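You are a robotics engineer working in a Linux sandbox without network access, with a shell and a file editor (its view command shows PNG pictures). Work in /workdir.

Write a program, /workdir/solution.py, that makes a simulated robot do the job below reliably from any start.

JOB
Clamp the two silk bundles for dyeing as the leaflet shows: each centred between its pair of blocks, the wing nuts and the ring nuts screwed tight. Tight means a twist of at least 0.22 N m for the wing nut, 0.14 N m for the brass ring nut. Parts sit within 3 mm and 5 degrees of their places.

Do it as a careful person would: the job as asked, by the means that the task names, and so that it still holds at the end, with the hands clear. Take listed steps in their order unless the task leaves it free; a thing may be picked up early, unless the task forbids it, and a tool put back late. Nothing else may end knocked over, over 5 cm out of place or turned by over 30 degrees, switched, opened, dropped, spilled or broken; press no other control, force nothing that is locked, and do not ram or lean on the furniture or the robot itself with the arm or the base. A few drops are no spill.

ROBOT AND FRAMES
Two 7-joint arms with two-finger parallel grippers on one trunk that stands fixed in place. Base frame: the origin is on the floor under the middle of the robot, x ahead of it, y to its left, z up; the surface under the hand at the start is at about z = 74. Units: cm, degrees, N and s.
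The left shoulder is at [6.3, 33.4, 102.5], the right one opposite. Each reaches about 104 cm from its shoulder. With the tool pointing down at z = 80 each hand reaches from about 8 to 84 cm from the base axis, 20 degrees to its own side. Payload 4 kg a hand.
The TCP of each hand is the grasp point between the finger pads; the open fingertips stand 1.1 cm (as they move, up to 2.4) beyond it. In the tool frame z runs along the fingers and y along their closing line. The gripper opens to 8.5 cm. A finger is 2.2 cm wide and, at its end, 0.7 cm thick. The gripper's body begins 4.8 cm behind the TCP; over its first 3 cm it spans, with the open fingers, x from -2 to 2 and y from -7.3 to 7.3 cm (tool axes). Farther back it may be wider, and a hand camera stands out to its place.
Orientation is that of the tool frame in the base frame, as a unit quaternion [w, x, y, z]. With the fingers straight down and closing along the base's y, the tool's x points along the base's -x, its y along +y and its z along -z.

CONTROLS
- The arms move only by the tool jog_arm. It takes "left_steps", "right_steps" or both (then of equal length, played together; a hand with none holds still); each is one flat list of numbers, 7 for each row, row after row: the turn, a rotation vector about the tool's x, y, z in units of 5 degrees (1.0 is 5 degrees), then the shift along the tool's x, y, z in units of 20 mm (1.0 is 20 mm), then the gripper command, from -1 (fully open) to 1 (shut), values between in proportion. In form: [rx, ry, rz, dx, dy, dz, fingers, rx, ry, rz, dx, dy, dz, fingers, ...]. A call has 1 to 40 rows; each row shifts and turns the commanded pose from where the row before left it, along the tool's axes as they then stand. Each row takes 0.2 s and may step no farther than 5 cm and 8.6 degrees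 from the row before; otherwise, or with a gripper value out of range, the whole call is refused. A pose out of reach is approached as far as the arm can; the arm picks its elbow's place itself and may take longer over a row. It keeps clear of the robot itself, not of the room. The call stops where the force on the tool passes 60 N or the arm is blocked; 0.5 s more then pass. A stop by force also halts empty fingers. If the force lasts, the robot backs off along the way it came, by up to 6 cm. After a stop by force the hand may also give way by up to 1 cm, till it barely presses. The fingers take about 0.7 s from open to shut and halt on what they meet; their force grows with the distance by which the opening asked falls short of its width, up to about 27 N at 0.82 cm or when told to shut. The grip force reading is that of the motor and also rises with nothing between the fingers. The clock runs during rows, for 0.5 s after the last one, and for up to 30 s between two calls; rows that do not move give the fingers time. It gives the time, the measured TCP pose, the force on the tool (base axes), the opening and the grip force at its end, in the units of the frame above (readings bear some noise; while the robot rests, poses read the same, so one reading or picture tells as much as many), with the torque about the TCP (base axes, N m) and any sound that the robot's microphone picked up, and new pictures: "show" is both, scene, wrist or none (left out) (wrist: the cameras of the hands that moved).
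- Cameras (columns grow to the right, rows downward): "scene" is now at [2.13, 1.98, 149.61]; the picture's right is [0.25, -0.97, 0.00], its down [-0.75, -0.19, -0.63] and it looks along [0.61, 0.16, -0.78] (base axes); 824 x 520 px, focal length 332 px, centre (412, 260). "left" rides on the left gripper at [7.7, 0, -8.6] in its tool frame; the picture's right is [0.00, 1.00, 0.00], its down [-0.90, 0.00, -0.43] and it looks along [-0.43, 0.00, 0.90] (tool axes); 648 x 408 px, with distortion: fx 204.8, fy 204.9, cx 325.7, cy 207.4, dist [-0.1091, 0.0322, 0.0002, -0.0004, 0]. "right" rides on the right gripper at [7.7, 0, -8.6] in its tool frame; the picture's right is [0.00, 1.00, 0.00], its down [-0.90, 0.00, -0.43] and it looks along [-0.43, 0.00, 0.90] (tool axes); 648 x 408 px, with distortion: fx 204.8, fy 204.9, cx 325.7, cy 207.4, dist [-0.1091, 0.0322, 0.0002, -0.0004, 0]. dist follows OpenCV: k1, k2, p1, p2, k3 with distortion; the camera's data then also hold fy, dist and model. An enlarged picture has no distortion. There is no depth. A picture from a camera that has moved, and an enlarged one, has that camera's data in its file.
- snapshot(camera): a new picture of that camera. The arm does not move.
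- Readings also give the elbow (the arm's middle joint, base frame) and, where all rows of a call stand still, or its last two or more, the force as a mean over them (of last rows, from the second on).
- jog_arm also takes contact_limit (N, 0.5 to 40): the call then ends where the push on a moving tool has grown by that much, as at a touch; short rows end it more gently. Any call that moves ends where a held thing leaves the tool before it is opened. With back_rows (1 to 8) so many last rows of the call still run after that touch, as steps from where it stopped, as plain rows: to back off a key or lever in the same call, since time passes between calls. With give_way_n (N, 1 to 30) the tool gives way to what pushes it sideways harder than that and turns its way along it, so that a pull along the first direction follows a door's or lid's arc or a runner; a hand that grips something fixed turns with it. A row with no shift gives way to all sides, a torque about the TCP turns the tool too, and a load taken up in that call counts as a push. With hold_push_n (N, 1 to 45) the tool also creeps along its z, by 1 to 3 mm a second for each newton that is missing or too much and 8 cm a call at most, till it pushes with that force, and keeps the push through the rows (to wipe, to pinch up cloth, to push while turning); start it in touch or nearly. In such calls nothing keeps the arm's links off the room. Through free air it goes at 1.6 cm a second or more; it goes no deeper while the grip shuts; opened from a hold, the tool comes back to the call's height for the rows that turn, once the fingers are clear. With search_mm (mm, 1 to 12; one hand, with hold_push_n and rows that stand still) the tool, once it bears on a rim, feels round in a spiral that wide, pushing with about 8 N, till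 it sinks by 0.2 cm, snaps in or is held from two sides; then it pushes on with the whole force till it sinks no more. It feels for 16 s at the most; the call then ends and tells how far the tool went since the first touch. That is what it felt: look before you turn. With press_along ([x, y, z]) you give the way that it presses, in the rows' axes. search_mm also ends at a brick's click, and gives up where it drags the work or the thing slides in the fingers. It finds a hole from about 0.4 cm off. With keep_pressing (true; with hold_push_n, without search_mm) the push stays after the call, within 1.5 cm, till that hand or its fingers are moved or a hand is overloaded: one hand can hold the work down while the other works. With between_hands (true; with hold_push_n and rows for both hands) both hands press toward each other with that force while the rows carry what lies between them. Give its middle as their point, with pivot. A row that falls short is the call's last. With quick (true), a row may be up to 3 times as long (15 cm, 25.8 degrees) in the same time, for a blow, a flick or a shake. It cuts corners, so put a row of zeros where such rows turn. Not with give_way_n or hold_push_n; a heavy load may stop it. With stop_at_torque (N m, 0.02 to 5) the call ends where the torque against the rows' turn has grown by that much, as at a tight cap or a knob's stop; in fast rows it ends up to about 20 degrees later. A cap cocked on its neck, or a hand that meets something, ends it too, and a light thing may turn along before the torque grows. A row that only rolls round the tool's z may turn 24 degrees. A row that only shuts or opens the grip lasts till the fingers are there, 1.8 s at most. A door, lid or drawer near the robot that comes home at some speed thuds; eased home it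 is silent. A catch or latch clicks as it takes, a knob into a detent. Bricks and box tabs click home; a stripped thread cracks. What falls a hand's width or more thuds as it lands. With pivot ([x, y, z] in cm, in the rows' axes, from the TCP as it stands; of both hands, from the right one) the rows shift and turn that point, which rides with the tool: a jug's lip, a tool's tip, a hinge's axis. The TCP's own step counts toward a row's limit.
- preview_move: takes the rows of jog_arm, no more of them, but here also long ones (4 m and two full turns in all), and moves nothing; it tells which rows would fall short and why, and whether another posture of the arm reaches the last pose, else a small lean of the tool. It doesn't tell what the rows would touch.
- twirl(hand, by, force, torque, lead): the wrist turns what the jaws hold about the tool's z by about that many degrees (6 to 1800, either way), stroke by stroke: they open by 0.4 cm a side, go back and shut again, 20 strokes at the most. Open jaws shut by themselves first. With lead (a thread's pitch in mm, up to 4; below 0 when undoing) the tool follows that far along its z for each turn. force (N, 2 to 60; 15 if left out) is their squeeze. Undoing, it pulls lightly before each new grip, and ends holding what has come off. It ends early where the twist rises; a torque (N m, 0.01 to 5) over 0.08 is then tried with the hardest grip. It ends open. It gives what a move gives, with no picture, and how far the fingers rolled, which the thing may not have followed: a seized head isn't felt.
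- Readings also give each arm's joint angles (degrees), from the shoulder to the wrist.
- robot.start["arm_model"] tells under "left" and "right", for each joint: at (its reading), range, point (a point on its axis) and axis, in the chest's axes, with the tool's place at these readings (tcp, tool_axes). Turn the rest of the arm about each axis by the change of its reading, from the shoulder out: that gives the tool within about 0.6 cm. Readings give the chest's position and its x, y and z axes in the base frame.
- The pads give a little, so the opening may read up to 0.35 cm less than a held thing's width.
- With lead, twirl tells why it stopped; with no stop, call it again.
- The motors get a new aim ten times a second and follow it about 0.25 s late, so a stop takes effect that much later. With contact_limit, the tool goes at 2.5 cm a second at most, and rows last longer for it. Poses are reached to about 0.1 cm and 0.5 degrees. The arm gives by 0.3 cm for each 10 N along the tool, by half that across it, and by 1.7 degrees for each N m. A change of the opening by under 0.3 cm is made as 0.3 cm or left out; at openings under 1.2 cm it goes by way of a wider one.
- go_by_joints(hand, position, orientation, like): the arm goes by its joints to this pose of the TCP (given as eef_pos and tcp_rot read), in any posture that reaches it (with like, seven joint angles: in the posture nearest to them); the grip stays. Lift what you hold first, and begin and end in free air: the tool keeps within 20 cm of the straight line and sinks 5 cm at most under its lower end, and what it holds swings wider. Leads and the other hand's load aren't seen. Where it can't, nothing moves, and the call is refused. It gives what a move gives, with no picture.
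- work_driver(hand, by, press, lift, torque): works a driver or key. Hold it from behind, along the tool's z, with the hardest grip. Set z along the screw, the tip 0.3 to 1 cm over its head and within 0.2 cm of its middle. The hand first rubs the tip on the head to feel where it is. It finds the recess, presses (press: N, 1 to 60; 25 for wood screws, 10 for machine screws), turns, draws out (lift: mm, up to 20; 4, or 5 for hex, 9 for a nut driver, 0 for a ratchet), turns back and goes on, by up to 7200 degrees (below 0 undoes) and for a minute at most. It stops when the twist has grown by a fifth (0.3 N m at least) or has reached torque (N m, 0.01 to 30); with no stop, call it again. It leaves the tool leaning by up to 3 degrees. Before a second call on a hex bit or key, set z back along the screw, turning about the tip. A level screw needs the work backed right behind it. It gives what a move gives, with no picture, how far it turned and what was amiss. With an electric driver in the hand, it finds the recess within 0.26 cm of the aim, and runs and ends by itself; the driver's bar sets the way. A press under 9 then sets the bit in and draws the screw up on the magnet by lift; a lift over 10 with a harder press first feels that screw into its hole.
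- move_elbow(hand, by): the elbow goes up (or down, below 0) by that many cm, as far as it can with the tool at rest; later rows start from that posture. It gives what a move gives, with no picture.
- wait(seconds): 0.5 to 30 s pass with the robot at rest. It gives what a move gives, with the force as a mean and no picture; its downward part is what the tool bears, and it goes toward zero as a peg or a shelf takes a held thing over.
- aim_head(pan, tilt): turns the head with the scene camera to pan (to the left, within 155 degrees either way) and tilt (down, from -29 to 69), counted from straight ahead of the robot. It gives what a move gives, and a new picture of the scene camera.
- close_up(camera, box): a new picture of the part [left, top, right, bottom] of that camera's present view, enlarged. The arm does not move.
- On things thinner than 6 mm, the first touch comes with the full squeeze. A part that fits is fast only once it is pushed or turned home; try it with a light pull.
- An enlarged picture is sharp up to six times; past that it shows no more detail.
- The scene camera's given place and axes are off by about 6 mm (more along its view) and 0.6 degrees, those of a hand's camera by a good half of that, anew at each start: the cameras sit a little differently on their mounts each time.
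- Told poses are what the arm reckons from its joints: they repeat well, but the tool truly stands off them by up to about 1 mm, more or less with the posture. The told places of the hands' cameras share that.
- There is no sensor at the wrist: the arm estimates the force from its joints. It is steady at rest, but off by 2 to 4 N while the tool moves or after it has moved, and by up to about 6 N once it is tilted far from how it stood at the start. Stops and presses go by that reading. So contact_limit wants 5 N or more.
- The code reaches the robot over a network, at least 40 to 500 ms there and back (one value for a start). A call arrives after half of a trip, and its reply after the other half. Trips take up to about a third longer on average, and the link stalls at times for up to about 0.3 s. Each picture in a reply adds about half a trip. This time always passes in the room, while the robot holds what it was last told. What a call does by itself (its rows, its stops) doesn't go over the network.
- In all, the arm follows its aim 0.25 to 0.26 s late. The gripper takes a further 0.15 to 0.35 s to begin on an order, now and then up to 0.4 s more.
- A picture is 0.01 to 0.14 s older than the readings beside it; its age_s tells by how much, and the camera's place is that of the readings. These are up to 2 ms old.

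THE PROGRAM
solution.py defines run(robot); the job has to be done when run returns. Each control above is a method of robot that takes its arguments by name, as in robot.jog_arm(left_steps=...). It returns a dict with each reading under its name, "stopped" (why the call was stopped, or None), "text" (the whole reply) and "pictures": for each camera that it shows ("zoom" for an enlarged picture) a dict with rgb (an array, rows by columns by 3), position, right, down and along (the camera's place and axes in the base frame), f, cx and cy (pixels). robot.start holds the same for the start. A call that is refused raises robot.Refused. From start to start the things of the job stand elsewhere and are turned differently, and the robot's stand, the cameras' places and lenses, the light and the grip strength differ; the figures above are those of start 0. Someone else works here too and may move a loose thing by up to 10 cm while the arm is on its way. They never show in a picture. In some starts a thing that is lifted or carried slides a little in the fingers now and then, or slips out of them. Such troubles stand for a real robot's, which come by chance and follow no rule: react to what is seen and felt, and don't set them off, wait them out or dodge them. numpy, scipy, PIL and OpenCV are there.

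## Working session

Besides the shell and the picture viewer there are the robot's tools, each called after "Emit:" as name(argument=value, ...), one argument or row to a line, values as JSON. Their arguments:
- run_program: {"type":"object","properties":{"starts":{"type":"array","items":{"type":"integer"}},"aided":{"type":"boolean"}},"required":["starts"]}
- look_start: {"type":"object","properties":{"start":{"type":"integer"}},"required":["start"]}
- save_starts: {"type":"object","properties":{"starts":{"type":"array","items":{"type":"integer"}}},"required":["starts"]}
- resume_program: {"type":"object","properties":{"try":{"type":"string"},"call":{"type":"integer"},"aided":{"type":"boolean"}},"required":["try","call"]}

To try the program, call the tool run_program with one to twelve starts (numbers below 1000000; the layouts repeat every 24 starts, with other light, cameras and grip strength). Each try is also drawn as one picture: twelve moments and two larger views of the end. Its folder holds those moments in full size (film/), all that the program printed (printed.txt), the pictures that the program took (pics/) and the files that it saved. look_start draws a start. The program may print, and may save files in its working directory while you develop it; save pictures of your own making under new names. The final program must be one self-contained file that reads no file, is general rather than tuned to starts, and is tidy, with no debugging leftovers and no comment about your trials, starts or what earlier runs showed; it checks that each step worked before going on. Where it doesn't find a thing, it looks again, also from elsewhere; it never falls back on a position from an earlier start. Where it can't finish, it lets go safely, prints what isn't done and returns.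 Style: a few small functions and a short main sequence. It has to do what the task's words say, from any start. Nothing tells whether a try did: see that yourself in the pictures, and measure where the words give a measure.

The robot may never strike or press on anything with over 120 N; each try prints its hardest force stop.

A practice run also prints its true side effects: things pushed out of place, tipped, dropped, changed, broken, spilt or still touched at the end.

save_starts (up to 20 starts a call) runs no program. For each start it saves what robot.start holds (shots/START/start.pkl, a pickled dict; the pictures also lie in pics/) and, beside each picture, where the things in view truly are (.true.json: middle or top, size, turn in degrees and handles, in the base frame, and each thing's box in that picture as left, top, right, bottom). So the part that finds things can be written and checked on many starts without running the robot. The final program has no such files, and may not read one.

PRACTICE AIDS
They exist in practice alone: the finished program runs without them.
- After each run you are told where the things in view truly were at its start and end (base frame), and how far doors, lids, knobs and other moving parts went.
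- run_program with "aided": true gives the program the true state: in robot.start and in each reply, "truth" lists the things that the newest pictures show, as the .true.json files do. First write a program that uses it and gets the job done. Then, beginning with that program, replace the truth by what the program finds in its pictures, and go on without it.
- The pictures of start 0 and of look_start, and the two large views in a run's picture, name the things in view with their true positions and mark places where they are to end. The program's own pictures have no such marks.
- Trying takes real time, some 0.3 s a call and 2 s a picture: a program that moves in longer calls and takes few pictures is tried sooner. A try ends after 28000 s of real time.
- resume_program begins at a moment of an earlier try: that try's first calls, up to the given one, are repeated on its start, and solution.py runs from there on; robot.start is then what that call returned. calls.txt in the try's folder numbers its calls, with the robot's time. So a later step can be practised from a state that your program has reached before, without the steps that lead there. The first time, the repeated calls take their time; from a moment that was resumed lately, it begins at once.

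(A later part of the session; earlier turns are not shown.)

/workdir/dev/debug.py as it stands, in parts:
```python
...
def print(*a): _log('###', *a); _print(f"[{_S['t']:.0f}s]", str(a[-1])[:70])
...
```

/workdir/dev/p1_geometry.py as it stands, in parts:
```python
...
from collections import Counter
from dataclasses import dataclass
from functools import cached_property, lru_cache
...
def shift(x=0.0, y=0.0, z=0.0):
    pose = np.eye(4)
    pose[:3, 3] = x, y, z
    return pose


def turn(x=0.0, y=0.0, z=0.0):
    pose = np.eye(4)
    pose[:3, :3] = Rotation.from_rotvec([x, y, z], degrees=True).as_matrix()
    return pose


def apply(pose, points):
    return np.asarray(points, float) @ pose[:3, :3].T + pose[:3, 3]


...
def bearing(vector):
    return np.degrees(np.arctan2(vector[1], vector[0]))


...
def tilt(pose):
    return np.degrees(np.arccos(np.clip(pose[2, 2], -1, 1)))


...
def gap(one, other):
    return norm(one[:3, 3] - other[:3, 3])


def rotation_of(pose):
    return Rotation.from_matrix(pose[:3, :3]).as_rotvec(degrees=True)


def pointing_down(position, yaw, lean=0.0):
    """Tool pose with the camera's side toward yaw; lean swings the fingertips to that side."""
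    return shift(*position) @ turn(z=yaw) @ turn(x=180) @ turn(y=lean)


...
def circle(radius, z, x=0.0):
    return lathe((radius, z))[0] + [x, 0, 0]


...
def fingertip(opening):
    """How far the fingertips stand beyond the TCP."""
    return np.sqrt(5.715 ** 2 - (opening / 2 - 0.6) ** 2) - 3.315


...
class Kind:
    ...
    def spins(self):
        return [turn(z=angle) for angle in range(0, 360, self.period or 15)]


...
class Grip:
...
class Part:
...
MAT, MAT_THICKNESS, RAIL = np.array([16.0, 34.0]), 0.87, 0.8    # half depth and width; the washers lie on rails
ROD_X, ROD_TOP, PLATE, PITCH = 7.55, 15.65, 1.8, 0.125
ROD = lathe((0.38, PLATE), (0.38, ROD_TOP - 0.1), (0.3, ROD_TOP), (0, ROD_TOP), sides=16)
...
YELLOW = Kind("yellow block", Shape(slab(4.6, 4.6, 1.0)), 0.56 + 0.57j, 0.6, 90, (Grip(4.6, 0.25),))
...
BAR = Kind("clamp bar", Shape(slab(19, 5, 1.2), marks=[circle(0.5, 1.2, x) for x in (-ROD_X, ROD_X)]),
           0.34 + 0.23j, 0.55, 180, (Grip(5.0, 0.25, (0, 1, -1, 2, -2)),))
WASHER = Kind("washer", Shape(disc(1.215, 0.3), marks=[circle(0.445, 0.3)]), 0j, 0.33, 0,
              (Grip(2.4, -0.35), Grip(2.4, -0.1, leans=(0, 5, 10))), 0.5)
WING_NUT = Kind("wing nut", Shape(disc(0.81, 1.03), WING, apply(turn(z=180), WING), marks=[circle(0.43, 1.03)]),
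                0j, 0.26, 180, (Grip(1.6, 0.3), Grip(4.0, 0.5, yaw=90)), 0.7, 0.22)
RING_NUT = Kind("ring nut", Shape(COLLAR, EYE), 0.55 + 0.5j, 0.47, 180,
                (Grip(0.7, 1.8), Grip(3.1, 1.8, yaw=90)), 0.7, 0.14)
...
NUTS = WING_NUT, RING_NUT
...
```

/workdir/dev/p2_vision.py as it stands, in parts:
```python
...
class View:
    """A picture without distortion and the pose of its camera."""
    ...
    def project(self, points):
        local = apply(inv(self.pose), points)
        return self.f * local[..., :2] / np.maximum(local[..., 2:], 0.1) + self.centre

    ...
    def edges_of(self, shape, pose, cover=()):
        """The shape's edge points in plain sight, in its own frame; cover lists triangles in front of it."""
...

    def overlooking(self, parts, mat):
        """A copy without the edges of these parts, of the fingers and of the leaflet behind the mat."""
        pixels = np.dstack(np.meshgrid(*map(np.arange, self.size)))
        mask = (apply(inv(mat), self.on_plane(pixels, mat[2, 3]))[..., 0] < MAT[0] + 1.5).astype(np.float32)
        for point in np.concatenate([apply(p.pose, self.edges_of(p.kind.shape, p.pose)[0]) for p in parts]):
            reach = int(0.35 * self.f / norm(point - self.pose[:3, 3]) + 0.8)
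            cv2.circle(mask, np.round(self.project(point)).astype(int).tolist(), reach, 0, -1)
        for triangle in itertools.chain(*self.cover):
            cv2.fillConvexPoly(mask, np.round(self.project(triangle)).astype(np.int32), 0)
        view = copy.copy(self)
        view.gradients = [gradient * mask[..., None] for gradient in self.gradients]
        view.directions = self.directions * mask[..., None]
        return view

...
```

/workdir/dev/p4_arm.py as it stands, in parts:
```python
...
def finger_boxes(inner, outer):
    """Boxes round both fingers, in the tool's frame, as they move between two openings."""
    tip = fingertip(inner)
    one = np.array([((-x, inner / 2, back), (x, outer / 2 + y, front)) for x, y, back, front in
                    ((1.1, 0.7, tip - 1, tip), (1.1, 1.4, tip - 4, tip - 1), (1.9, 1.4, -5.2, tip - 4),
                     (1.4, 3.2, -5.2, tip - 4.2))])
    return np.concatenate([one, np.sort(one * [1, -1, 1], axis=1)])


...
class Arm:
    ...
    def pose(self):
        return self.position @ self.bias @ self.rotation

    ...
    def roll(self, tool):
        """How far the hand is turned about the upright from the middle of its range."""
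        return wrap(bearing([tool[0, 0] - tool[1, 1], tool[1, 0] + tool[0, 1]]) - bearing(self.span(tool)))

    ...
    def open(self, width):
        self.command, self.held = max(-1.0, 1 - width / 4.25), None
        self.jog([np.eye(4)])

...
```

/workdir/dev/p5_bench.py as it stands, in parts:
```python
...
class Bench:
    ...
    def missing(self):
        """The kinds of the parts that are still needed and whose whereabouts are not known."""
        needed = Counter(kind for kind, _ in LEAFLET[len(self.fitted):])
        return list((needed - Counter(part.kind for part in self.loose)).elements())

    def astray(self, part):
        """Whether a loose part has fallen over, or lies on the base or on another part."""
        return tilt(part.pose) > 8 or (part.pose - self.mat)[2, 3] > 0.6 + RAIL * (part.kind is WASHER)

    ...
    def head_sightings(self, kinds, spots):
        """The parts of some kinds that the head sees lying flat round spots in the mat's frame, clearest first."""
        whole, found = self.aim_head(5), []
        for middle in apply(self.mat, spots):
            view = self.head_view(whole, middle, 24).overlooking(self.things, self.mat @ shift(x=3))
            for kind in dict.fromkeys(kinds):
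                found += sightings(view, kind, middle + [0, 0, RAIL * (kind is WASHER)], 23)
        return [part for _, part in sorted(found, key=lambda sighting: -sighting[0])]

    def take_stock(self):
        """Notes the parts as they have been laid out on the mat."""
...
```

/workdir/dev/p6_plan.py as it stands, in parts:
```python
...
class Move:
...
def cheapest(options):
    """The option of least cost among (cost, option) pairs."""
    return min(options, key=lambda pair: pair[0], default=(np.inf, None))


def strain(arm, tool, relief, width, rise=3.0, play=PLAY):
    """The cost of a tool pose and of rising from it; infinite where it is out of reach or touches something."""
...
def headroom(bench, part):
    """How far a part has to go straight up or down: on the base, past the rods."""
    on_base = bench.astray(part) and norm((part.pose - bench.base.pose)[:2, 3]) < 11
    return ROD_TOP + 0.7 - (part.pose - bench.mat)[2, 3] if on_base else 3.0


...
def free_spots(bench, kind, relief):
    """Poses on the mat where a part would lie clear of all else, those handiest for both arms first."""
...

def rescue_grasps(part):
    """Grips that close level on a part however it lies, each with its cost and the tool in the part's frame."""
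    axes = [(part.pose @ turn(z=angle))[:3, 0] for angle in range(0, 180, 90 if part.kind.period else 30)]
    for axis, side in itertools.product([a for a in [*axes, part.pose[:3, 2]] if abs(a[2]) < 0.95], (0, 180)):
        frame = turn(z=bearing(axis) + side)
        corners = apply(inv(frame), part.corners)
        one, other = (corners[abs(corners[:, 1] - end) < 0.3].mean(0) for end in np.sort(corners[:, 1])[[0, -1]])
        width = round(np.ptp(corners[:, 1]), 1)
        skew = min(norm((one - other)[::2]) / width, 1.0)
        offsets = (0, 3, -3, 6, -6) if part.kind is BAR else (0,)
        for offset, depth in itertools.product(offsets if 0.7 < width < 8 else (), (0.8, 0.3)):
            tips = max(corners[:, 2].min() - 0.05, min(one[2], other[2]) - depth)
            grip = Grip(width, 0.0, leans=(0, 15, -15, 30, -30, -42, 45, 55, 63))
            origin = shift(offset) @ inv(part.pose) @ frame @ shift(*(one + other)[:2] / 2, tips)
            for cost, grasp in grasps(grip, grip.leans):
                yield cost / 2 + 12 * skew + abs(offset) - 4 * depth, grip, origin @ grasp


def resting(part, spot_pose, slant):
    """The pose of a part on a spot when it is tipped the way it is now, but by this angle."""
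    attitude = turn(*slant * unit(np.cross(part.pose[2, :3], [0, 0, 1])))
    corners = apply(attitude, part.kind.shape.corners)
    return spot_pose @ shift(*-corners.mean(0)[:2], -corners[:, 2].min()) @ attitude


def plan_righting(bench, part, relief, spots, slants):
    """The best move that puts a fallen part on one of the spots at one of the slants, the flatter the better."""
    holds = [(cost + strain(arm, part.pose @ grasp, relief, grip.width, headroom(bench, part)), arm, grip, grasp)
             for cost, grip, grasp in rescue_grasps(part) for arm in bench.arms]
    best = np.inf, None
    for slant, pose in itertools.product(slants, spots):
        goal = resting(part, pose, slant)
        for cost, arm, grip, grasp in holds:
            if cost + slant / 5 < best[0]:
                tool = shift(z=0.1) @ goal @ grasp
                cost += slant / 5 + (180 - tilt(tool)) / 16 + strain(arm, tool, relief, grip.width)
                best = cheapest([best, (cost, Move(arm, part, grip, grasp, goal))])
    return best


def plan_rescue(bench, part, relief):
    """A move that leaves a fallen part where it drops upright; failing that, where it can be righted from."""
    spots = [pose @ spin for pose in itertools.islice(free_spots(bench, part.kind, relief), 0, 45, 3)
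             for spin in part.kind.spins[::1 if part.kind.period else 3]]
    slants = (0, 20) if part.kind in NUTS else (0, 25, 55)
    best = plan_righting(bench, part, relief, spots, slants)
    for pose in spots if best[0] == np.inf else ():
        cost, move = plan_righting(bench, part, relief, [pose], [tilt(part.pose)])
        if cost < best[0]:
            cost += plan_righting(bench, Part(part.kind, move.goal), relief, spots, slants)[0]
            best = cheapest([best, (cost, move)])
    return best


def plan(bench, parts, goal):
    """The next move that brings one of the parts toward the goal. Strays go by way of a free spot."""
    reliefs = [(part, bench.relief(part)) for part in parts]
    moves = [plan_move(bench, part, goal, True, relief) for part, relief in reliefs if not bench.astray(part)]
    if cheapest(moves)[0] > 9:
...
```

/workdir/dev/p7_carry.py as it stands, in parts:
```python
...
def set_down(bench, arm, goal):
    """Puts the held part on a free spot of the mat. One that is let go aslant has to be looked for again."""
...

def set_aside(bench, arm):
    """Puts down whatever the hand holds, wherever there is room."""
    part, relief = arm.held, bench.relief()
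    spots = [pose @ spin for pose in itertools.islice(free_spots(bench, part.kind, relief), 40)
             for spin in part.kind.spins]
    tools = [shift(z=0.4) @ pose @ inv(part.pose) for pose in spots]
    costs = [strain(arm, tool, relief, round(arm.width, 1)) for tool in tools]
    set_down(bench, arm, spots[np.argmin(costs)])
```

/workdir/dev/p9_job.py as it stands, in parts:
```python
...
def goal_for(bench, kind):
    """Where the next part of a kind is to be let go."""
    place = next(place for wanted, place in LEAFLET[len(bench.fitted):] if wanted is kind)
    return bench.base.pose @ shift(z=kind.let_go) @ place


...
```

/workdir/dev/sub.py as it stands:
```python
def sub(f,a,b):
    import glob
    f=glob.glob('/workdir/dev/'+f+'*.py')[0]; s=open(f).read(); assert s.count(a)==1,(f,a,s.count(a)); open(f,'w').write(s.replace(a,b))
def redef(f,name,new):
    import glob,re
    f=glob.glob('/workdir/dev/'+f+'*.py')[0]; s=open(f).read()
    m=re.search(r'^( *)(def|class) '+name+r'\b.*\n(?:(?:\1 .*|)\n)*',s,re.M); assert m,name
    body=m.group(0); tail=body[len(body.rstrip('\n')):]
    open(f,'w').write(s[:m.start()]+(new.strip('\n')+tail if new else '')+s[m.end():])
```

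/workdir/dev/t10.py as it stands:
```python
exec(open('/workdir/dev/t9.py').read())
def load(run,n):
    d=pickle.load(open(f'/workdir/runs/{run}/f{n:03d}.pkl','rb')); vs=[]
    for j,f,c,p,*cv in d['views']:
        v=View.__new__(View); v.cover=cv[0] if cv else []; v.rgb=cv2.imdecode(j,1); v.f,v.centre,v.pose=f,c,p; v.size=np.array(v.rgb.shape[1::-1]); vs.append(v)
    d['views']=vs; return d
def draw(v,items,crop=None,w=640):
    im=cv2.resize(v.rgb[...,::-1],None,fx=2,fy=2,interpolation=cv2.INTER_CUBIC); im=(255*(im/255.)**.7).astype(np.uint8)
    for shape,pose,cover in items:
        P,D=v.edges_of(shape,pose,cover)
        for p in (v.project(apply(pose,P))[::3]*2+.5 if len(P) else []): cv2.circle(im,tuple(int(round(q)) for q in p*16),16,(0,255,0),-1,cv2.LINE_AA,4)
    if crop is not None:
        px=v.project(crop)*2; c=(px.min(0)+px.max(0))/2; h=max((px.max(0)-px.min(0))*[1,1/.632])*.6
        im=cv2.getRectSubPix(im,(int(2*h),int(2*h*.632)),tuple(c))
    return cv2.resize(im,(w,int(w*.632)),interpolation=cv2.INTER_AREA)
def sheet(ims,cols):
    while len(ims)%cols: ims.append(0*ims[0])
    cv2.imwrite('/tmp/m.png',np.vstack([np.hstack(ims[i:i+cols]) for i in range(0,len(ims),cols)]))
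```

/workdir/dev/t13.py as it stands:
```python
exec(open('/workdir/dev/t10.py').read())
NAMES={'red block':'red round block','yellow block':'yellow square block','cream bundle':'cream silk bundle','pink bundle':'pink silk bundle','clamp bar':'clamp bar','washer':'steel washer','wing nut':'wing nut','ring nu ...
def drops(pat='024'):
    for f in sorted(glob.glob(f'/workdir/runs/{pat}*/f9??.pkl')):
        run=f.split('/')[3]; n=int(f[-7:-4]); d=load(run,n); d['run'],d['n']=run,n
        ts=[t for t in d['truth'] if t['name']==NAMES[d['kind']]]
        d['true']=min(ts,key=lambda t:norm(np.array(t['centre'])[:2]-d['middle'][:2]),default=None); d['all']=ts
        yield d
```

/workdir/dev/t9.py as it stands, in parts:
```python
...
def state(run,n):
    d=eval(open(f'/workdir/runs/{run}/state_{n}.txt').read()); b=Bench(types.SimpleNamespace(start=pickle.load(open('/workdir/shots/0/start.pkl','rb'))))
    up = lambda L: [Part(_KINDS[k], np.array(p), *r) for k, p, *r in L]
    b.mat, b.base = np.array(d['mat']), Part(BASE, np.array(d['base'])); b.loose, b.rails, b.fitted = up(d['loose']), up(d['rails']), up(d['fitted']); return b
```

```bash
cd /workdir; cat > /tmp/e.py <<'E'
exec(open('/workdir/dev/sub.py').read())
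redef('p2','overlooking','''
    def overlooking(self, parts, mat):
        """A copy without the edges of these parts, of the fingers and of the leaflet behind the mat."""
        mask = np.ones((*self.rgb.shape[:2], 1), np.float32)
        for point in np.concatenate([apply(p.pose, self.edges_of(p.kind.shape, p.pose)[0]) for p in parts]):
            reach = int(0.35 * self.f / norm(point - self.pose[:3, 3]) + 0.8)
            cv2.circle(mask, np.round(self.project(point)).astype(int).tolist(), reach, 0, -1)
        for polygon in itertools.chain([apply(mat, CARD)], *self.cover):
            cv2.fillConvexPoly(mask, np.round(self.project(polygon)).astype(np.int32), 0)
        view = copy.copy(self)
        view.gradients, view.directions = [gradient * mask for gradient in self.gradients], self.directions * mask
        return view
''')
sub('p1','ROD_X, ROD_TOP, PLATE, PITCH =','CARD = (18, -21, -1), (18, 21, -1), (24, 21, 26), (24, -21, 26)    # the leaflet, in the mat\'s frame\nROD_X, ROD_TOP, PLATE, PITCH =')
sub('p5','self.mat @ shift(x=3))','self.mat)')
redef('p7','set_aside','''
def set_aside(bench, arm):
    """Puts down whatever the hand holds, wherever there is room: flat if that can be done, else as it hangs."""
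    part, relief = Part(arm.held.kind, arm.pose @ arm.held.pose), bench.relief()
    goals = [resting(part, pose @ spin, slant) for pose in itertools.islice(free_spots(bench, part.kind, relief), 40)
             for spin in part.kind.spins for slant in (0, tilt(part.pose))]
    costs = [strain(arm, shift(z=0.4) @ goal @ inv(arm.held.pose), relief, round(arm.width, 1)) + tilt(goal) ** 0.5
             for goal in goals]
    set_down(bench, arm, goals[np.argmin(costs)])
''')
E
python3 /tmp/e.py; ls runs/021_start250/pics | head -30; ls runs/021_start250/state_* | sort -t_ -k3 -n | head -2; cat runs/021_start250/pics/$(ls runs/021_start250/pics | grep json | sed -n 4p)
```

```text
000_left.json
000_left.png
000_right.json
000_right.png
000_scene.json
000_scene.png
006_zoom.json
006_zoom.png
008_zoom.json
008_zoom.png
009_scene.json
009_scene.png
010_zoom.json
010_zoom.png
014_zoom.json
014_zoom.png
015_zoom.json
015_zoom.png
019_scene.json
019_scene.png
020_zoom.json
020_zoom.png
021_zoom.json
021_zoom.png
027_zoom.json
027_zoom.png
043_zoom.json
043_zoom.png
044_zoom.json
044_zoom.png
runs/021_start250/state_17.txt
runs/021_start250/state_49.txt
{"position": [45.18, 45.9, 110.29], "right": [-0.002, -1.0, 0.0035], "down": [-0.9828, 0.0026, 0.1848], "along": [-0.1848, -0.003, -0.9828], "f": 585.4, "cx": 325.6, "cy": 6.2, "age_s": 0.046}
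```

```bash
cd /workdir; cat > dev/t15.py <<'E'
exec(open('/workdir/dev/t13.py').read())
from multiprocessing import Pool
cv2.setNumThreads(1)
def pic(run,name):
    d=json.load(open(f'/workdir/runs/{run}/pics/{name}.json')); d['rgb']=cv2.imread(f'/workdir/runs/{run}/pics/{name}.png')[...,::-1].copy(); return d
def one(run):
    n=min(int(f.split('_')[-1][:-4]) for f in glob.glob(f'/workdir/runs/{run}/state_*'))
    b=state(run,n); old=b.loose
    names=sorted(f.split('/')[-1][:-5] for f in glob.glob(f'/workdir/runs/{run}/pics/0[012]?_*.json'))
    i=[k for k,x in enumerate(names) if 'scene' in x][2]; zs=iter(names[i+1:])
    b.aim_head=lambda pan:None; b.head_view=lambda *a:View(pic(run,next(zs)),b.head_correction)
    global sightings; S=[]; s0=sightings
    def sg(*a):
        r=s0(*a); S.extend(r); return r
    sightings=sg; b.take_stock(); sightings=s0
    acc=lambda p:any(q.kind is p.kind and gap(q.pose,p.pose)<1 for q in b.loose)
    print(run,[k.name for k in b.missing()],'new',[(p.kind.name,p.pose[:2,3]) for p in b.loose if all(gap(p.pose,q.pose)>1 for q in old)],'weakest',sorted((round(float(max(s for s,p in S if p.kind is q.kind and gap(q.pose,p.pose)<1)),2),q.kind.name[:4]) for q in b.loose)[:3],'rejected',sorted([(round(float(s),2),p.kind.name[:4]) for s,p in S if not acc(p) and all(gap(q.pose,p.pose)>3 for q in b.loose)])[::-1][:4],flush=True)
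with Pool(2) as p: p.map(one,[r.split('/')[-1] for r in sorted(glob.glob('/workdir/runs/'+sys.argv[1]+'*'))],1)
E
export OMP_NUM_THREADS=1 OPENBLAS_NUM_THREADS=1; time python3 dev/t15.py 021;  python3 dev/t15.py 016
```

```text
021_start241 [] new [('wing nut', array([ 48.19, -15.98])), ('washer', array([71.14,  5.39])), ('washer', array([71.08, -2.53])), ('red block', array([ 70.28, -14.48])), ('red block', array([ 63.3 , -27.42])), ('clamp bar', array([71.55, 23.81])), ('wing nut', array([ 54.73, -15.31])), ('cream bundle', array([51.45, 18.88])), ('yellow block', array([ 70.9 , -25.76])), ('yellow block', array([ 62.61, -16.83])), ('pink bundle', array([51.52, 30.04])), ('ring nut', array([ 54.69, -25.22])), ('ring nut', array([ 49.23, -25.21]))] weakest [(0.82, 'ring'), (0.87, 'ring'), (0.88, 'pink')] rejected []
021_start243 [] new [] weakest [(0.88, 'ring'), (0.93, 'wash'), (0.95, 'wash')] rejected []
021_start244 [] new [('red block', array([ 69.93, -20.4 ])), ('red block', array([ 77.95, -12.09])), ('yellow block', array([ 68.31, -12.  ])), ('clamp bar', array([78.34, 28.36])), ('yellow block', array([ 77.83, -22.21])), ('washer', array([78.23,  9.66])), ('washer', array([78.14,  1.57])), ('ring nut', array([ 62.03, -20.61]))] weakest [(0.87, 'ring'), (0.96, 'ring'), (0.96, 'wing')] rejected []
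021_start246 [] new [('red block', array([ 78.58, -15.95])), ('clamp bar', array([78.92, 24.3 ])), ('clamp bar', array([69.3, 24.3])), ('cream bundle', array([58.63, 19.25])), ('washer', array([78.82,  5.64])), ('washer', array([78.73, -2.42])), ('pink bundle', array([60.  , 32.19]))] weakest [(0.83, 'wing'), (0.9, 'ring'), (0.91, 'wing')] rejected []
021_start248 ['wing nut', 'wing nut'] new [] weakest [(0.7, 'wash'), (0.91, 'pink'), (0.92, 'crea')] rejected []
021_start249 [] new [('washer', array([74.31, 19.25])), ('red block', array([74.19, -2.87])), ('red block', array([ 65.45, -14.04])), ('clamp bar', array([64.36, 38.11])), ('ring nut', array([ 57.11, -12.49])), ('yellow block', array([ 76.11, -13.18])), ('yellow block', array([64.36, -2.71])), ('pink bundle', array([53.77, 44.63])), ('ring nut', array([ 51.42, -12.43])), ('wing nut', array([51.45, -2.12])), ('cream bundle', array([54.74, 31.44])), ('clamp bar', array([75.59, 32.35])), ('wing nut', array([57.11, -2.24])), ('washer', array([74.29, 11.04]))] weakest [(0.63, 'wash'), (0.8, 'wing'), (0.81, 'clam')] rejected []
021_start250 ['wing nut'] new [('red block', array([ 67.03, -20.22])), ('red block', array([ 76.34, -10.33])), ('yellow block', array([ 67.04, -10.33])), ('yellow block', array([ 76.33, -20.18])), ('washer', array([76.36, 10.9 ])), ('washer', array([76.35,  2.99])), ('ring nut', array([ 60.17, -19.76])), ('wing nut', array([60.16, -9.86])), ('ring nut', array([ 54.76, -19.79]))] weakest [(0.87, 'ring'), (0.88, 'pink'), (0.91, 'crea')] rejected []
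021_start251 [] new [('red block', array([ 69.21, -20.23])), ('red block', array([ 78.69, -11.09])), ('clamp bar', array([69.16, 29.05])), ('clamp bar', array([78.67, 29.03])), ('yellow block', array([ 69.18, -11.09])), ('cream bundle', array([58.49, 23.97])), ('washer', array([78.65,  2.46])), ('yellow block', array([ 78.74, -21.12])), ('washer', array([78.61, 10.47])), ('ring nut', array([ 62.22, -20.64])), ('pink bundle', array([57.61, 33.29])), ('ring nut', array([ 56.7 , -20.65])), ('wing nut', array([ 55.85, -11.69])), ('wing nut', array([ 62.17, -10.59]))] weakest [(0.84, 'wing'), (0.92, 'wing'), (0.93, 'pink')] rejected []
021_start253 [] new [('red block', array([72.8 , -4.87])), ('red block', array([ 63.23, -14.78])), ('washer', array([73.04, 16.59])), ('clamp bar', array([63.83, 35.23])), ('washer', array([72.96,  8.6 ])), ('clamp bar', array([73.33, 35.19])), ('wing nut', array([55.97, -2.33])), ('cream bundle', array([53.08, 30.15])), ('pink bundle', array([53.19, 41.39])), ('ring nut', array([ 56.27, -14.27])), ('yellow block', array([64.63, -4.55])), ('yellow block', array([ 74.52, -13.04])), ('ring nut', array([ 50.8 , -14.26])), ('wing nut', array([56.91,  3.48]))] weakest [(0.62, 'wing'), (0.82, 'ring'), (0.87, 'ring')] rejected []
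021_start255 [] new [('washer', array([71.61,  6.  ])), ('wing nut', array([ 49.94, -14.84])), ('washer', array([71.64, -1.9 ])), ('red block', array([ 62.32, -25.16])), ('wing nut', array([ 55.38, -14.82])), ('red block', array([ 71.67, -15.23])), ('yellow block', array([ 71.72, -25.12])), ('yellow block', array([ 62.81, -16.46])), ('ring nut', array([ 55.44, -24.69])), ('ring nut', array([ 50.  , -24.74]))] weakest [(0.84, 'ring'), (0.87, 'pink'), (0.88, 'ring')] rejected []
016_start113 [] new [('red block', array([ 65.18, -25.83])), ('clamp bar', array([65.83, 23.81])), ('red block', array([ 74.47, -15.94])), ('yellow block', array([ 66.7 , -17.73])), ('clamp bar', array([75.05, 23.69])), ('cream bundle', array([55.19, 18.82])), ('yellow block', array([ 73.42, -27.48])), ('wing nut', array([ 53.06, -15.46])), ('ring nut', array([ 58.41, -25.39])), ('pink bundle', array([55.28, 30.  ])), ('ring nut', array([ 53.01, -25.39])), ('washer', array([74.62, -2.62])), ('washer', array([74.67,  5.29])), ('wing nut', array([ 58.44, -15.46]))] weakest [(0.81, 'wing'), (0.86, 'wash'), (0.88, 'wash')] rejected [(0.63, 'crea')]
016_start100 [] new [('red block', array([ 70.57, -20.58])), ('red block', array([ 78.53, -12.32])), ('clamp bar', array([69.37, 27.92])), ('yellow block', array([ 68.93, -12.23])), ('clamp bar', array([78.94, 27.86])), ('yellow block', array([ 78.45, -22.36])), ('wing nut', array([ 62.95, -13.07])), ('cream bundle', array([58.57, 22.9 ])), ('washer', array([78.72,  9.26])), ('pink bundle', array([58.67, 34.14])), ('wing nut', array([ 56.31, -11.61])), ('washer', array([78.65,  1.22])), ('ring nut', array([ 56.25, -21.63])), ('ring nut', array([ 62.69, -20.79]))] weakest [(0.88, 'ring'), (0.92, 'ring'), (0.93, 'wash')] rejected [(0.61, 'crea')]
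016_start46 [] new [('red block', array([ 64.27, -21.05])), ('red block', array([ 73.96, -11.03])), ('clamp bar', array([64.45, 29.32])), ('yellow block', array([ 64.31, -11.  ])), ('clamp bar', array([74.04, 29.29])), ('pink bundle', array([51.94, 34.31])), ('cream bundle', array([53.71, 24.26])), ('yellow block', array([ 73.94, -21.1 ])), ('ring nut', array([ 57.18, -20.51])), ('washer', array([74.02, 10.65])), ('washer', array([74.  ,  2.59])), ('ring nut', array([ 51.62, -20.47])), ('wing nut', array([ 51.62, -10.42])), ('wing nut', array([ 57.19, -10.44]))] weakest [(0.83, 'wing'), (0.87, 'wing'), (0.89, 'ring')] rejected []
016_start31 [] new [('clamp bar', array([78.21, 39.3 ])), ('clamp bar', array([68.04, 42.97]))] weakest [(0.81, 'wing'), (0.87, 'crea'), (0.88, 'pink')] rejected []
real	1m37.892s
user	3m10.195s
sys	0m0.699s
```

```bash
cd /workdir; cat > /tmp/b.py <<'E'
exec(open('/workdir/dev/t13.py').read())
def trial(b,kind,att,xy,z=0):
    c=apply(att,kind.shape.corners); pose=b.mat@shift(*xy,z-c[:,2].min())@att
    keep=list(b.loose); b.loose=[p for p in keep if p is not next(q for q in keep if q.kind is kind)]; s=f'{kind.name} {rotation_of(att).round()} '
    for _ in range(3):
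        part=Part(kind,pose); b.loose.append(part); t0=time.time()
        try: m=plan(b,[part],goal_for(b,kind))
        except Trouble: s+=f' NONE {time.time()-t0:.0f}s'; break
        a,g=part.pose@m.grasp,m.goal@m.grasp
        s+=f'| {m.arm.side[0]} w{m.grip.width} t{tilt(pose):.0f}>{tilt(m.goal):.0f} hand {180-tilt(a):.0f}>{180-tilt(g):.0f} roll {m.arm.roll(a):.0f}>{m.arm.roll(g):.0f} at {m.goal[:2,3].round()} {time.time()-t0:.0f}s '
        b.loose.remove(part); pose=m.goal
        if tilt(pose)<60: break
    print(s,flush=True); b.loose=keep
for run,n in ('021_start244',680),('021_start249',0):
    if not n: n=sorted(int(f.split('_')[-1][:-4]) for f in glob.glob(f'/workdir/runs/{run}/state_*'))[-5]
    b=state(run,n); print(run,len(b.fitted),b.mat[:3,3])
    for yaw in 0,70,180,250: trial(b,RING_NUT,turn(z=yaw)@turn(x=102),(3,-17))
    trial(b,RING_NUT,turn(z=30)@turn(x=102),(-2.5,2),11.76)
    trial(b,RING_NUT,turn(z=30)@turn(x=102),(-11,2))
b=state('021_start251',357)
for yaw in 0,70,180: trial(b,WING_NUT,turn(z=yaw)@turn(x=128),(3,-17)); trial(b,WING_NUT,turn(z=yaw)@turn(x=90)@turn(z=18),(3,-17))
b=state('021_start251',304)
for yaw in 0,70: trial(b,WASHER,turn(z=yaw)@turn(x=90),(7,0)); trial(b,WASHER,turn(z=yaw)@turn(x=30),(7,0))
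trial(b,WASHER,turn(),(7,0)); trial(b,WASHER,turn(),(4,0)); trial(b,WASHER,turn(),(1.4,4),1.8); trial(b,WASHER,turn(),(-6.4,4),1.8); trial(b,WASHER,turn(),(-2.5,4),11.76)
b=state('021_start251',96)
for yaw in 0,70: trial(b,YELLOW,turn(z=yaw)@turn(x=90),(5,-8)); 
trial(b,BAR,turn(z=90)@turn(x=20),(4,0));trial(b,BAR,turn(z=90),(5.1,3)); trial(b,BAR,turn(z=90)@turn(x=70),(-7,0),1.8)
E
export OMP_NUM_THREADS=1 OPENBLAS_NUM_THREADS=1; time timeout 560 python3 /tmp/b.py
```

```text
021_start244 12 [66.94  6.65 74.81]
ring nut [102.   0.   0.] | r w3.1 t102>0 hand 42>60 roll -88>20 at [54.  1.] 0s 
ring nut [88. 61. 50.] | r w3.1 t102>102 hand 0>0 roll -38>63 at [ 55. -11.] 14s | r w3.1 t102>0 hand 42>60 roll 46>20 at [54.  1.] 1s 
ring nut [  0. 140. 113.] | r w3.1 t102>102 hand 0>0 roll 69>63 at [ 55. -11.] 12s | r w3.1 t102>0 hand 42>60 roll 46>20 at [54.  1.] 1s 
ring nut [ 66. -94. -76.] | r w3.1 t102>102 hand 0>0 roll -41>-78 at [56. -4.] 11s | r w3.1 t102>0 hand 42>60 roll 80>20 at [54.  1.] 1s 
ring nut [99. 27. 22.] | l w3.1 t102>102 hand 0>0 roll -35>-48 at [55. -6.] 11s | r w3.1 t102>0 hand 42>60 roll -93>20 at [54.  1.] 1s 
ring nut [99. 27. 22.] | l w4.2 t102>102 hand 42>42 roll -100>-122 at [55. -6.] 7s | r w3.1 t102>0 hand 42>60 roll -93>20 at [54.  1.] 0s 
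021_start249 12 [61.68 16.56 74.75]
ring nut [102.   0.   0.] | r w3.1 t102>0 hand 42>60 roll -98>3 at [49.  8.] 0s 
ring nut [88. 61. 50.] | r w3.1 t102>102 hand 0>0 roll -48>56 at [49. -7.] 16s | r w3.1 t102>0 hand 42>60 roll 40>3 at [49.  8.] 0s 
ring nut [  0. 140. 113.] | r w3.1 t102>102 hand 0>0 roll 59>56 at [49. -7.] 14s | r w3.1 t102>0 hand 42>60 roll 40>3 at [49.  8.] 0s 
ring nut [ 66. -94. -76.] | l w3.1 t102>102 hand 0>0 roll 10>-49 at [49. -7.] 19s | r w3.1 t102>0 hand 42>60 roll 40>3 at [49.  8.] 1s 
ring nut [99. 27. 22.] | l w3.1 t102>20 hand 15>67 roll -38>65 at [48.  8.] 0s 
ring nut [99. 27. 22.] | r w4.2 t102>102 hand 55>55 roll -29>-59 at [54.  4.] 7s | r w3.1 t102>0 hand 42>60 roll -105>3 at [49.  8.] 0s 
wing nut [128.   0.   0.] | r w4.0 t128>20 hand 63>45 roll 97>-51 at [57. -9.] 1s 
wing nut [ 89. -14.  14.] | r w3.9 t90>0 hand 55>35 roll 95>67 at [54. -3.] 1s 
wing nut [109.  76.  37.] | r w4.0 t128>128 hand 0>0 roll -39>66 at [ 55. -12.] 21s | l w4.0 t128>20 hand 63>45 roll -72>-77 at [54.  0.] 1s 
wing nut [88. 43. 68.] | r w3.9 t90>20 hand 0>70 roll -39>-16 at [54.  0.] 0s 
wing nut [  0. 162.  79.] | r w2.1 t128>128 hand 0>0 roll -20>-24 at [ 55. -12.] 21s | l w4.0 t128>20 hand 63>45 roll -72>-77 at [54.  0.] 1s 
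wing nut [ -19. -118. -118.] | r w3.9 t90>20 hand 0>70 roll 69>-16 at [54.  0.] 0s 
washer [90.  0.  0.]  NONE 2s
washer [30.  0.  0.]  NONE 6s
washer [78. 54. 54.]  NONE 1s
washer [26. 18. 68.] | r w2.3 t30>30 hand 55>55 roll 87>-35 at [57. 27.] 68s 
washer [0. 0. 0.] | l w2.4 t0>0 hand 5>5 roll 23>32 at [65. -1.] 9s 
washer [0. 0. 0.]  NONE 17s
washer [0. 0. 0.]  NONE 14s
washer [0. 0. 0.]  NONE 19s
washer [0. 0. 0.] | l w2.4 t0>0 hand 0>0 roll -38>-66 at [54. -6.] 8s 
yellow block [90.  0.  0.] | r w4.6 t90>25 hand 42>23 roll -98>-19 at [ 74. -14.] 0s 
yellow block [78. 54. 54.] | r w1.0 t90>55 hand 45>55 roll 61>-44 at [54. -5.] 0s 
clamp bar [16. 16. 89.]  NONE 1s
clamp bar [ 0.  0. 90.]  NONE 3s
clamp bar [54. 54. 78.]  NONE 9s
real	5m22.604s
user	5m20.404s
sys	0m0.444s
```

```bash
cd /workdir; cat > /tmp/e.py <<'E'
exec(open('/workdir/dev/sub.py').read())
sub('t9',"b.mat, b.base = np.array(d['mat'])","b.head_correction=np.array(d['head']); b.mat, b.base = np.array(d['mat'])")
redef('p6','rescue_grasps','''
def rescue_grasps(part):
    """Grips that close about level on a part however it lies, each with its cost and the tool in the part's frame."""
    axes = [(part.pose @ turn(z=angle))[:3, 0] for angle in range(0, 180, 90 if part.kind.period else 30)]
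    offsets = (0, 4, -4, 8, -8) if part.kind is BAR else (0,)
    for axis, side in itertools.product([a for a in [*axes, part.pose[:3, 2]] if abs(a[2]) < 0.98], (0, 180)):
        frame = turn(z=bearing(axis) + side)
        corners = apply(inv(frame), part.corners)
        one, other = (corners[abs(corners[:, 1] - end) < 0.3].mean(0) for end in np.sort(corners[:, 1])[[0, -1]])
        grip = Grip(round(np.ptp(corners[:, 1]), 1), 0.0, offsets, (0, 10, -10, 20, -25, 32, -42, 45, 55, 63))
        if not 0.7 < grip.width < 8:
            continue
        skew = min(norm((one - other)[::2]) / grip.width, 1.0)
        levels = {max(corners[:, 2].min() - 0.03, min(one[2], other[2]) - depth) for depth in (0.8, 0.35)}
        for offset, lean, sway, tips in itertools.product(offsets, grip.leans, (0, 6, -6), levels):
            corner = frame @ shift(*(one + other)[:2] / 2, tips + 0.5 + grip.width * abs(sway) / 100) @ turn(x=sway)
            tool = corner @ pointing_down((0, 0, 0), 0, lean) @ shift(0.6 * np.sign(lean), 0, 0.5 - fingertip(grip.width))
            cost = 12 * skew + abs(offset) + abs(lean) / 16 + abs(sway) + 4 * (tips - min(levels))
            yield cost, grip, shift(offset) @ inv(part.pose) @ tool


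def holds_on(bench, part, relief):
    """The rescue grips that a hand can get to, cheapest first."""
    holds = [(cost + strain(arm, part.pose @ grasp, relief, grip.width, headroom(bench, part)),
              Move(arm, part, grip, grasp, part.pose))
             for cost, grip, grasp in rescue_grasps(part) for arm in bench.arms]
    return sorted((hold for hold in holds if hold[0] < np.inf), key=lambda hold: hold[0])[:120]
''')
redef('p6','plan_righting','''
def plan_putting(holds, goals, relief):
    """The best pair of a hold and a goal, with its cost; the flatter the goal, the better."""
    best = np.inf, None
    for goal, (cost, move) in itertools.product(goals, holds):
        cost += tilt(goal) / 5
        if cost < best[0]:
            tool = shift(z=0.2) @ goal @ move.grasp
            cost += (180 - tilt(tool)) / 16 + strain(move.arm, tool, relief, move.grip.width)
            best = cheapest([best, (cost, replace(move, goal=goal))])
    return best
''')
redef('p6','plan_rescue','''
def plan_rescue(bench, part, relief):
    """A move that leaves a fallen part where it drops upright; failing that, where it can be righted from."""
    def righting(fallen, holds):
        slants = (0, 20) if part.kind in NUTS else (0, 25, 55)
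        return plan_putting(holds, [resting(fallen, pose, slant) for slant in slants for pose in spots], relief)

    spots = [pose @ spin for pose in itertools.islice(free_spots(bench, part.kind, relief), 0, 33, 3)
             for spin in part.kind.spins[::1 if part.kind.period else 3]]
    holds = holds_on(bench, part, relief)
    best = righting(part, holds)
    for pose in spots if best[0] == np.inf else ():
        moved = Part(part.kind, resting(part, pose, tilt(part.pose)))
        cost, move = plan_putting(holds, [moved.pose], relief)
        if cost < np.inf and righting(moved, holds_on(bench, moved, relief))[0] < np.inf:
            return cost, move
    return best
''')
sub('p1','import dataclass','import dataclass, replace')
sub('p4','''                    ((1.1, 0.7, tip - 1, tip), (1.1, 1.4, tip - 4, tip - 1), (1.9, 1.4, -5.2, tip - 4),
                     (1.4, 3.2, -5.2, tip - 4.2))])''','''                    ((0.8, 0.7, tip - 0.3, tip), (1.1, 0.7, tip - 1, tip - 0.3), (1.1, 1.4, tip - 4, tip - 1),
                     (1.9, 1.4, -5.2, tip - 4), (1.4, 3.2, -5.2, tip - 4.2))])''')
E
python3 /tmp/e.py; export OMP_NUM_THREADS=1 OPENBLAS_NUM_THREADS=1; (python3 dev/t15.py 021 > /tmp/o15.txt &) ; time timeout 560 python3 /tmp/b.py; cat /tmp/o15.txt
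```

```text
021_start244 12 [66.94  6.65 74.81]
ring nut [102.   0.   0.] | r w3.1 t102>0 hand 42>60 roll -89>20 at [54.  1.] 1s 
ring nut [88. 61. 50.] | r w3.1 t102>20 hand 12>72 roll -33>33 at [54.  0.] 1s 
ring nut [  0. 140. 113.] | r w4.2 t102>102 hand 0>0 roll -21>55 at [57.  1.] 4s | l w3.1 t102>0 hand 42>60 roll -128>-15 at [55. -2.] 2s 
ring nut [ 66. -94. -76.] | r w4.2 t102>102 hand 0>0 roll 49>55 at [57.  1.] 2s | l w3.1 t102>0 hand 42>60 roll -128>-15 at [55. -2.] 1s 
ring nut [99. 27. 22.] | l w3.1 t102>20 hand 10>72 roll -33>-16 at [54. -2.] 2s 
ring nut [99. 27. 22.] | l w4.2 t102>102 hand 55>55 roll 86>-82 at [57.  1.] 3s | l w3.1 t102>0 hand 42>60 roll -128>-15 at [55. -2.] 1s 
021_start249 12 [61.68 16.56 74.75]
ring nut [102.   0.   0.] | r w3.1 t102>0 hand 42>60 roll -99>10 at [52.  5.] 1s 
ring nut [88. 61. 50.] | r w3.1 t102>20 hand 10>72 roll -45>-64 at [51. -4.] 2s 
ring nut [  0. 140. 113.] | r w3.1 t102>20 hand 10>72 roll 55>-64 at [51. -4.] 1s 
ring nut [ 66. -94. -76.] | r w3.1 t102>102 hand 0>0 roll 129>-36 at [47. -1.] 3s | r w3.1 t102>20 hand 25>57 roll -29>10 at [51.  4.] 2s 
ring nut [99. 27. 22.] | l w3.1 t102>20 hand 10>72 roll -39>68 at [51. -1.] 0s 
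ring nut [99. 27. 22.]  NONE 0s
wing nut [128.   0.   0.] | r w4.0 t128>20 hand 42>66 roll -90>11 at [54.  6.] 1s 
wing nut [ 89. -14.  14.] | r w3.9 t90>20 hand 32>38 roll 86>66 at [54. -2.] 1s 
wing nut [109.  76.  37.] | r w2.1 t128>128 hand 0>0 roll 51>-80 at [55.  1.] 5s | l w4.0 t128>20 hand 42>66 roll -78>-11 at [54. -5.] 1s 
wing nut [88. 43. 68.] | r w3.9 t90>20 hand 0>70 roll -39>-16 at [54.  0.] 0s 
wing nut [  0. 162.  79.] | r w2.1 t128>128 hand 0>0 roll -20>55 at [55.  0.] 2s | l w4.0 t128>20 hand 42>66 roll -128>-11 at [54. -5.] 1s 
wing nut [ -19. -118. -118.] | r w3.9 t90>20 hand 0>70 roll 69>-16 at [54.  0.] 0s 
washer [90.  0.  0.] | r w2.4 t90>25 hand 55>10 roll 77>-19 at [ 67. -15.] 0s 
washer [30.  0.  0.] | r w2.4 t30>25 hand 55>50 roll 77>2 at [54. 12.] 1s 
washer [78. 54. 54.]  NONE 0s
washer [26. 18. 68.]  NONE 0s
washer [0. 0. 0.] | l w2.4 t0>0 hand 5>5 roll 23>32 at [65. -1.] 11s 
washer [0. 0. 0.]  NONE 12s
washer [0. 0. 0.]  NONE 9s
washer [0. 0. 0.]  NONE 12s
washer [0. 0. 0.] | l w2.4 t0>0 hand 0>0 roll -38>-66 at [54. -6.] 12s 
yellow block [90.  0.  0.] | r w4.6 t90>25 hand 63>2 roll 88>-18 at [ 70. -12.] 1s 
yellow block [78. 54. 54.] | r w1.0 t90>55 hand 45>55 roll 61>-43 at [54. -5.] 1s 
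clamp bar [16. 16. 89.]  NONE 1s
clamp bar [ 0.  0. 90.] | l w5.0 t0>0 hand 10>10 roll -72>13 at [62. 21.] 4s 
clamp bar [54. 54. 78.] | r w2.8 t70>70 hand 32>32 roll 75>77 at [53.  3.] 3s | r w2.8 t70>55 hand 6>9 roll 55>44 at [54. 12.] 2s 
021_start241 [] new [] weakest [(0.87, 'ring'), (0.9, 'ring'), (1.01, 'pink')] rejected []
021_start243 [] new [] weakest [(0.91, 'ring'), (0.93, 'wing'), (0.94, 'wash')] rejected []
021_start244 [] new [] weakest [(0.89, 'ring'), (0.94, 'ring'), (0.98, 'pink')] rejected []
021_start246 [] new [] weakest [(0.84, 'wing'), (0.9, 'ring'), (0.92, 'pink')] rejected []
021_start248 ['wing nut', 'wing nut'] new [] weakest [(0.8, 'wash'), (0.91, 'crea'), (0.91, 'pink')] rejected []
021_start249 [] new [] weakest [(0.87, 'ring'), (0.87, 'wash'), (0.94, 'crea')] rejected []
real	1m46.148s
user	1m14.553s
sys	0m0.406s
```

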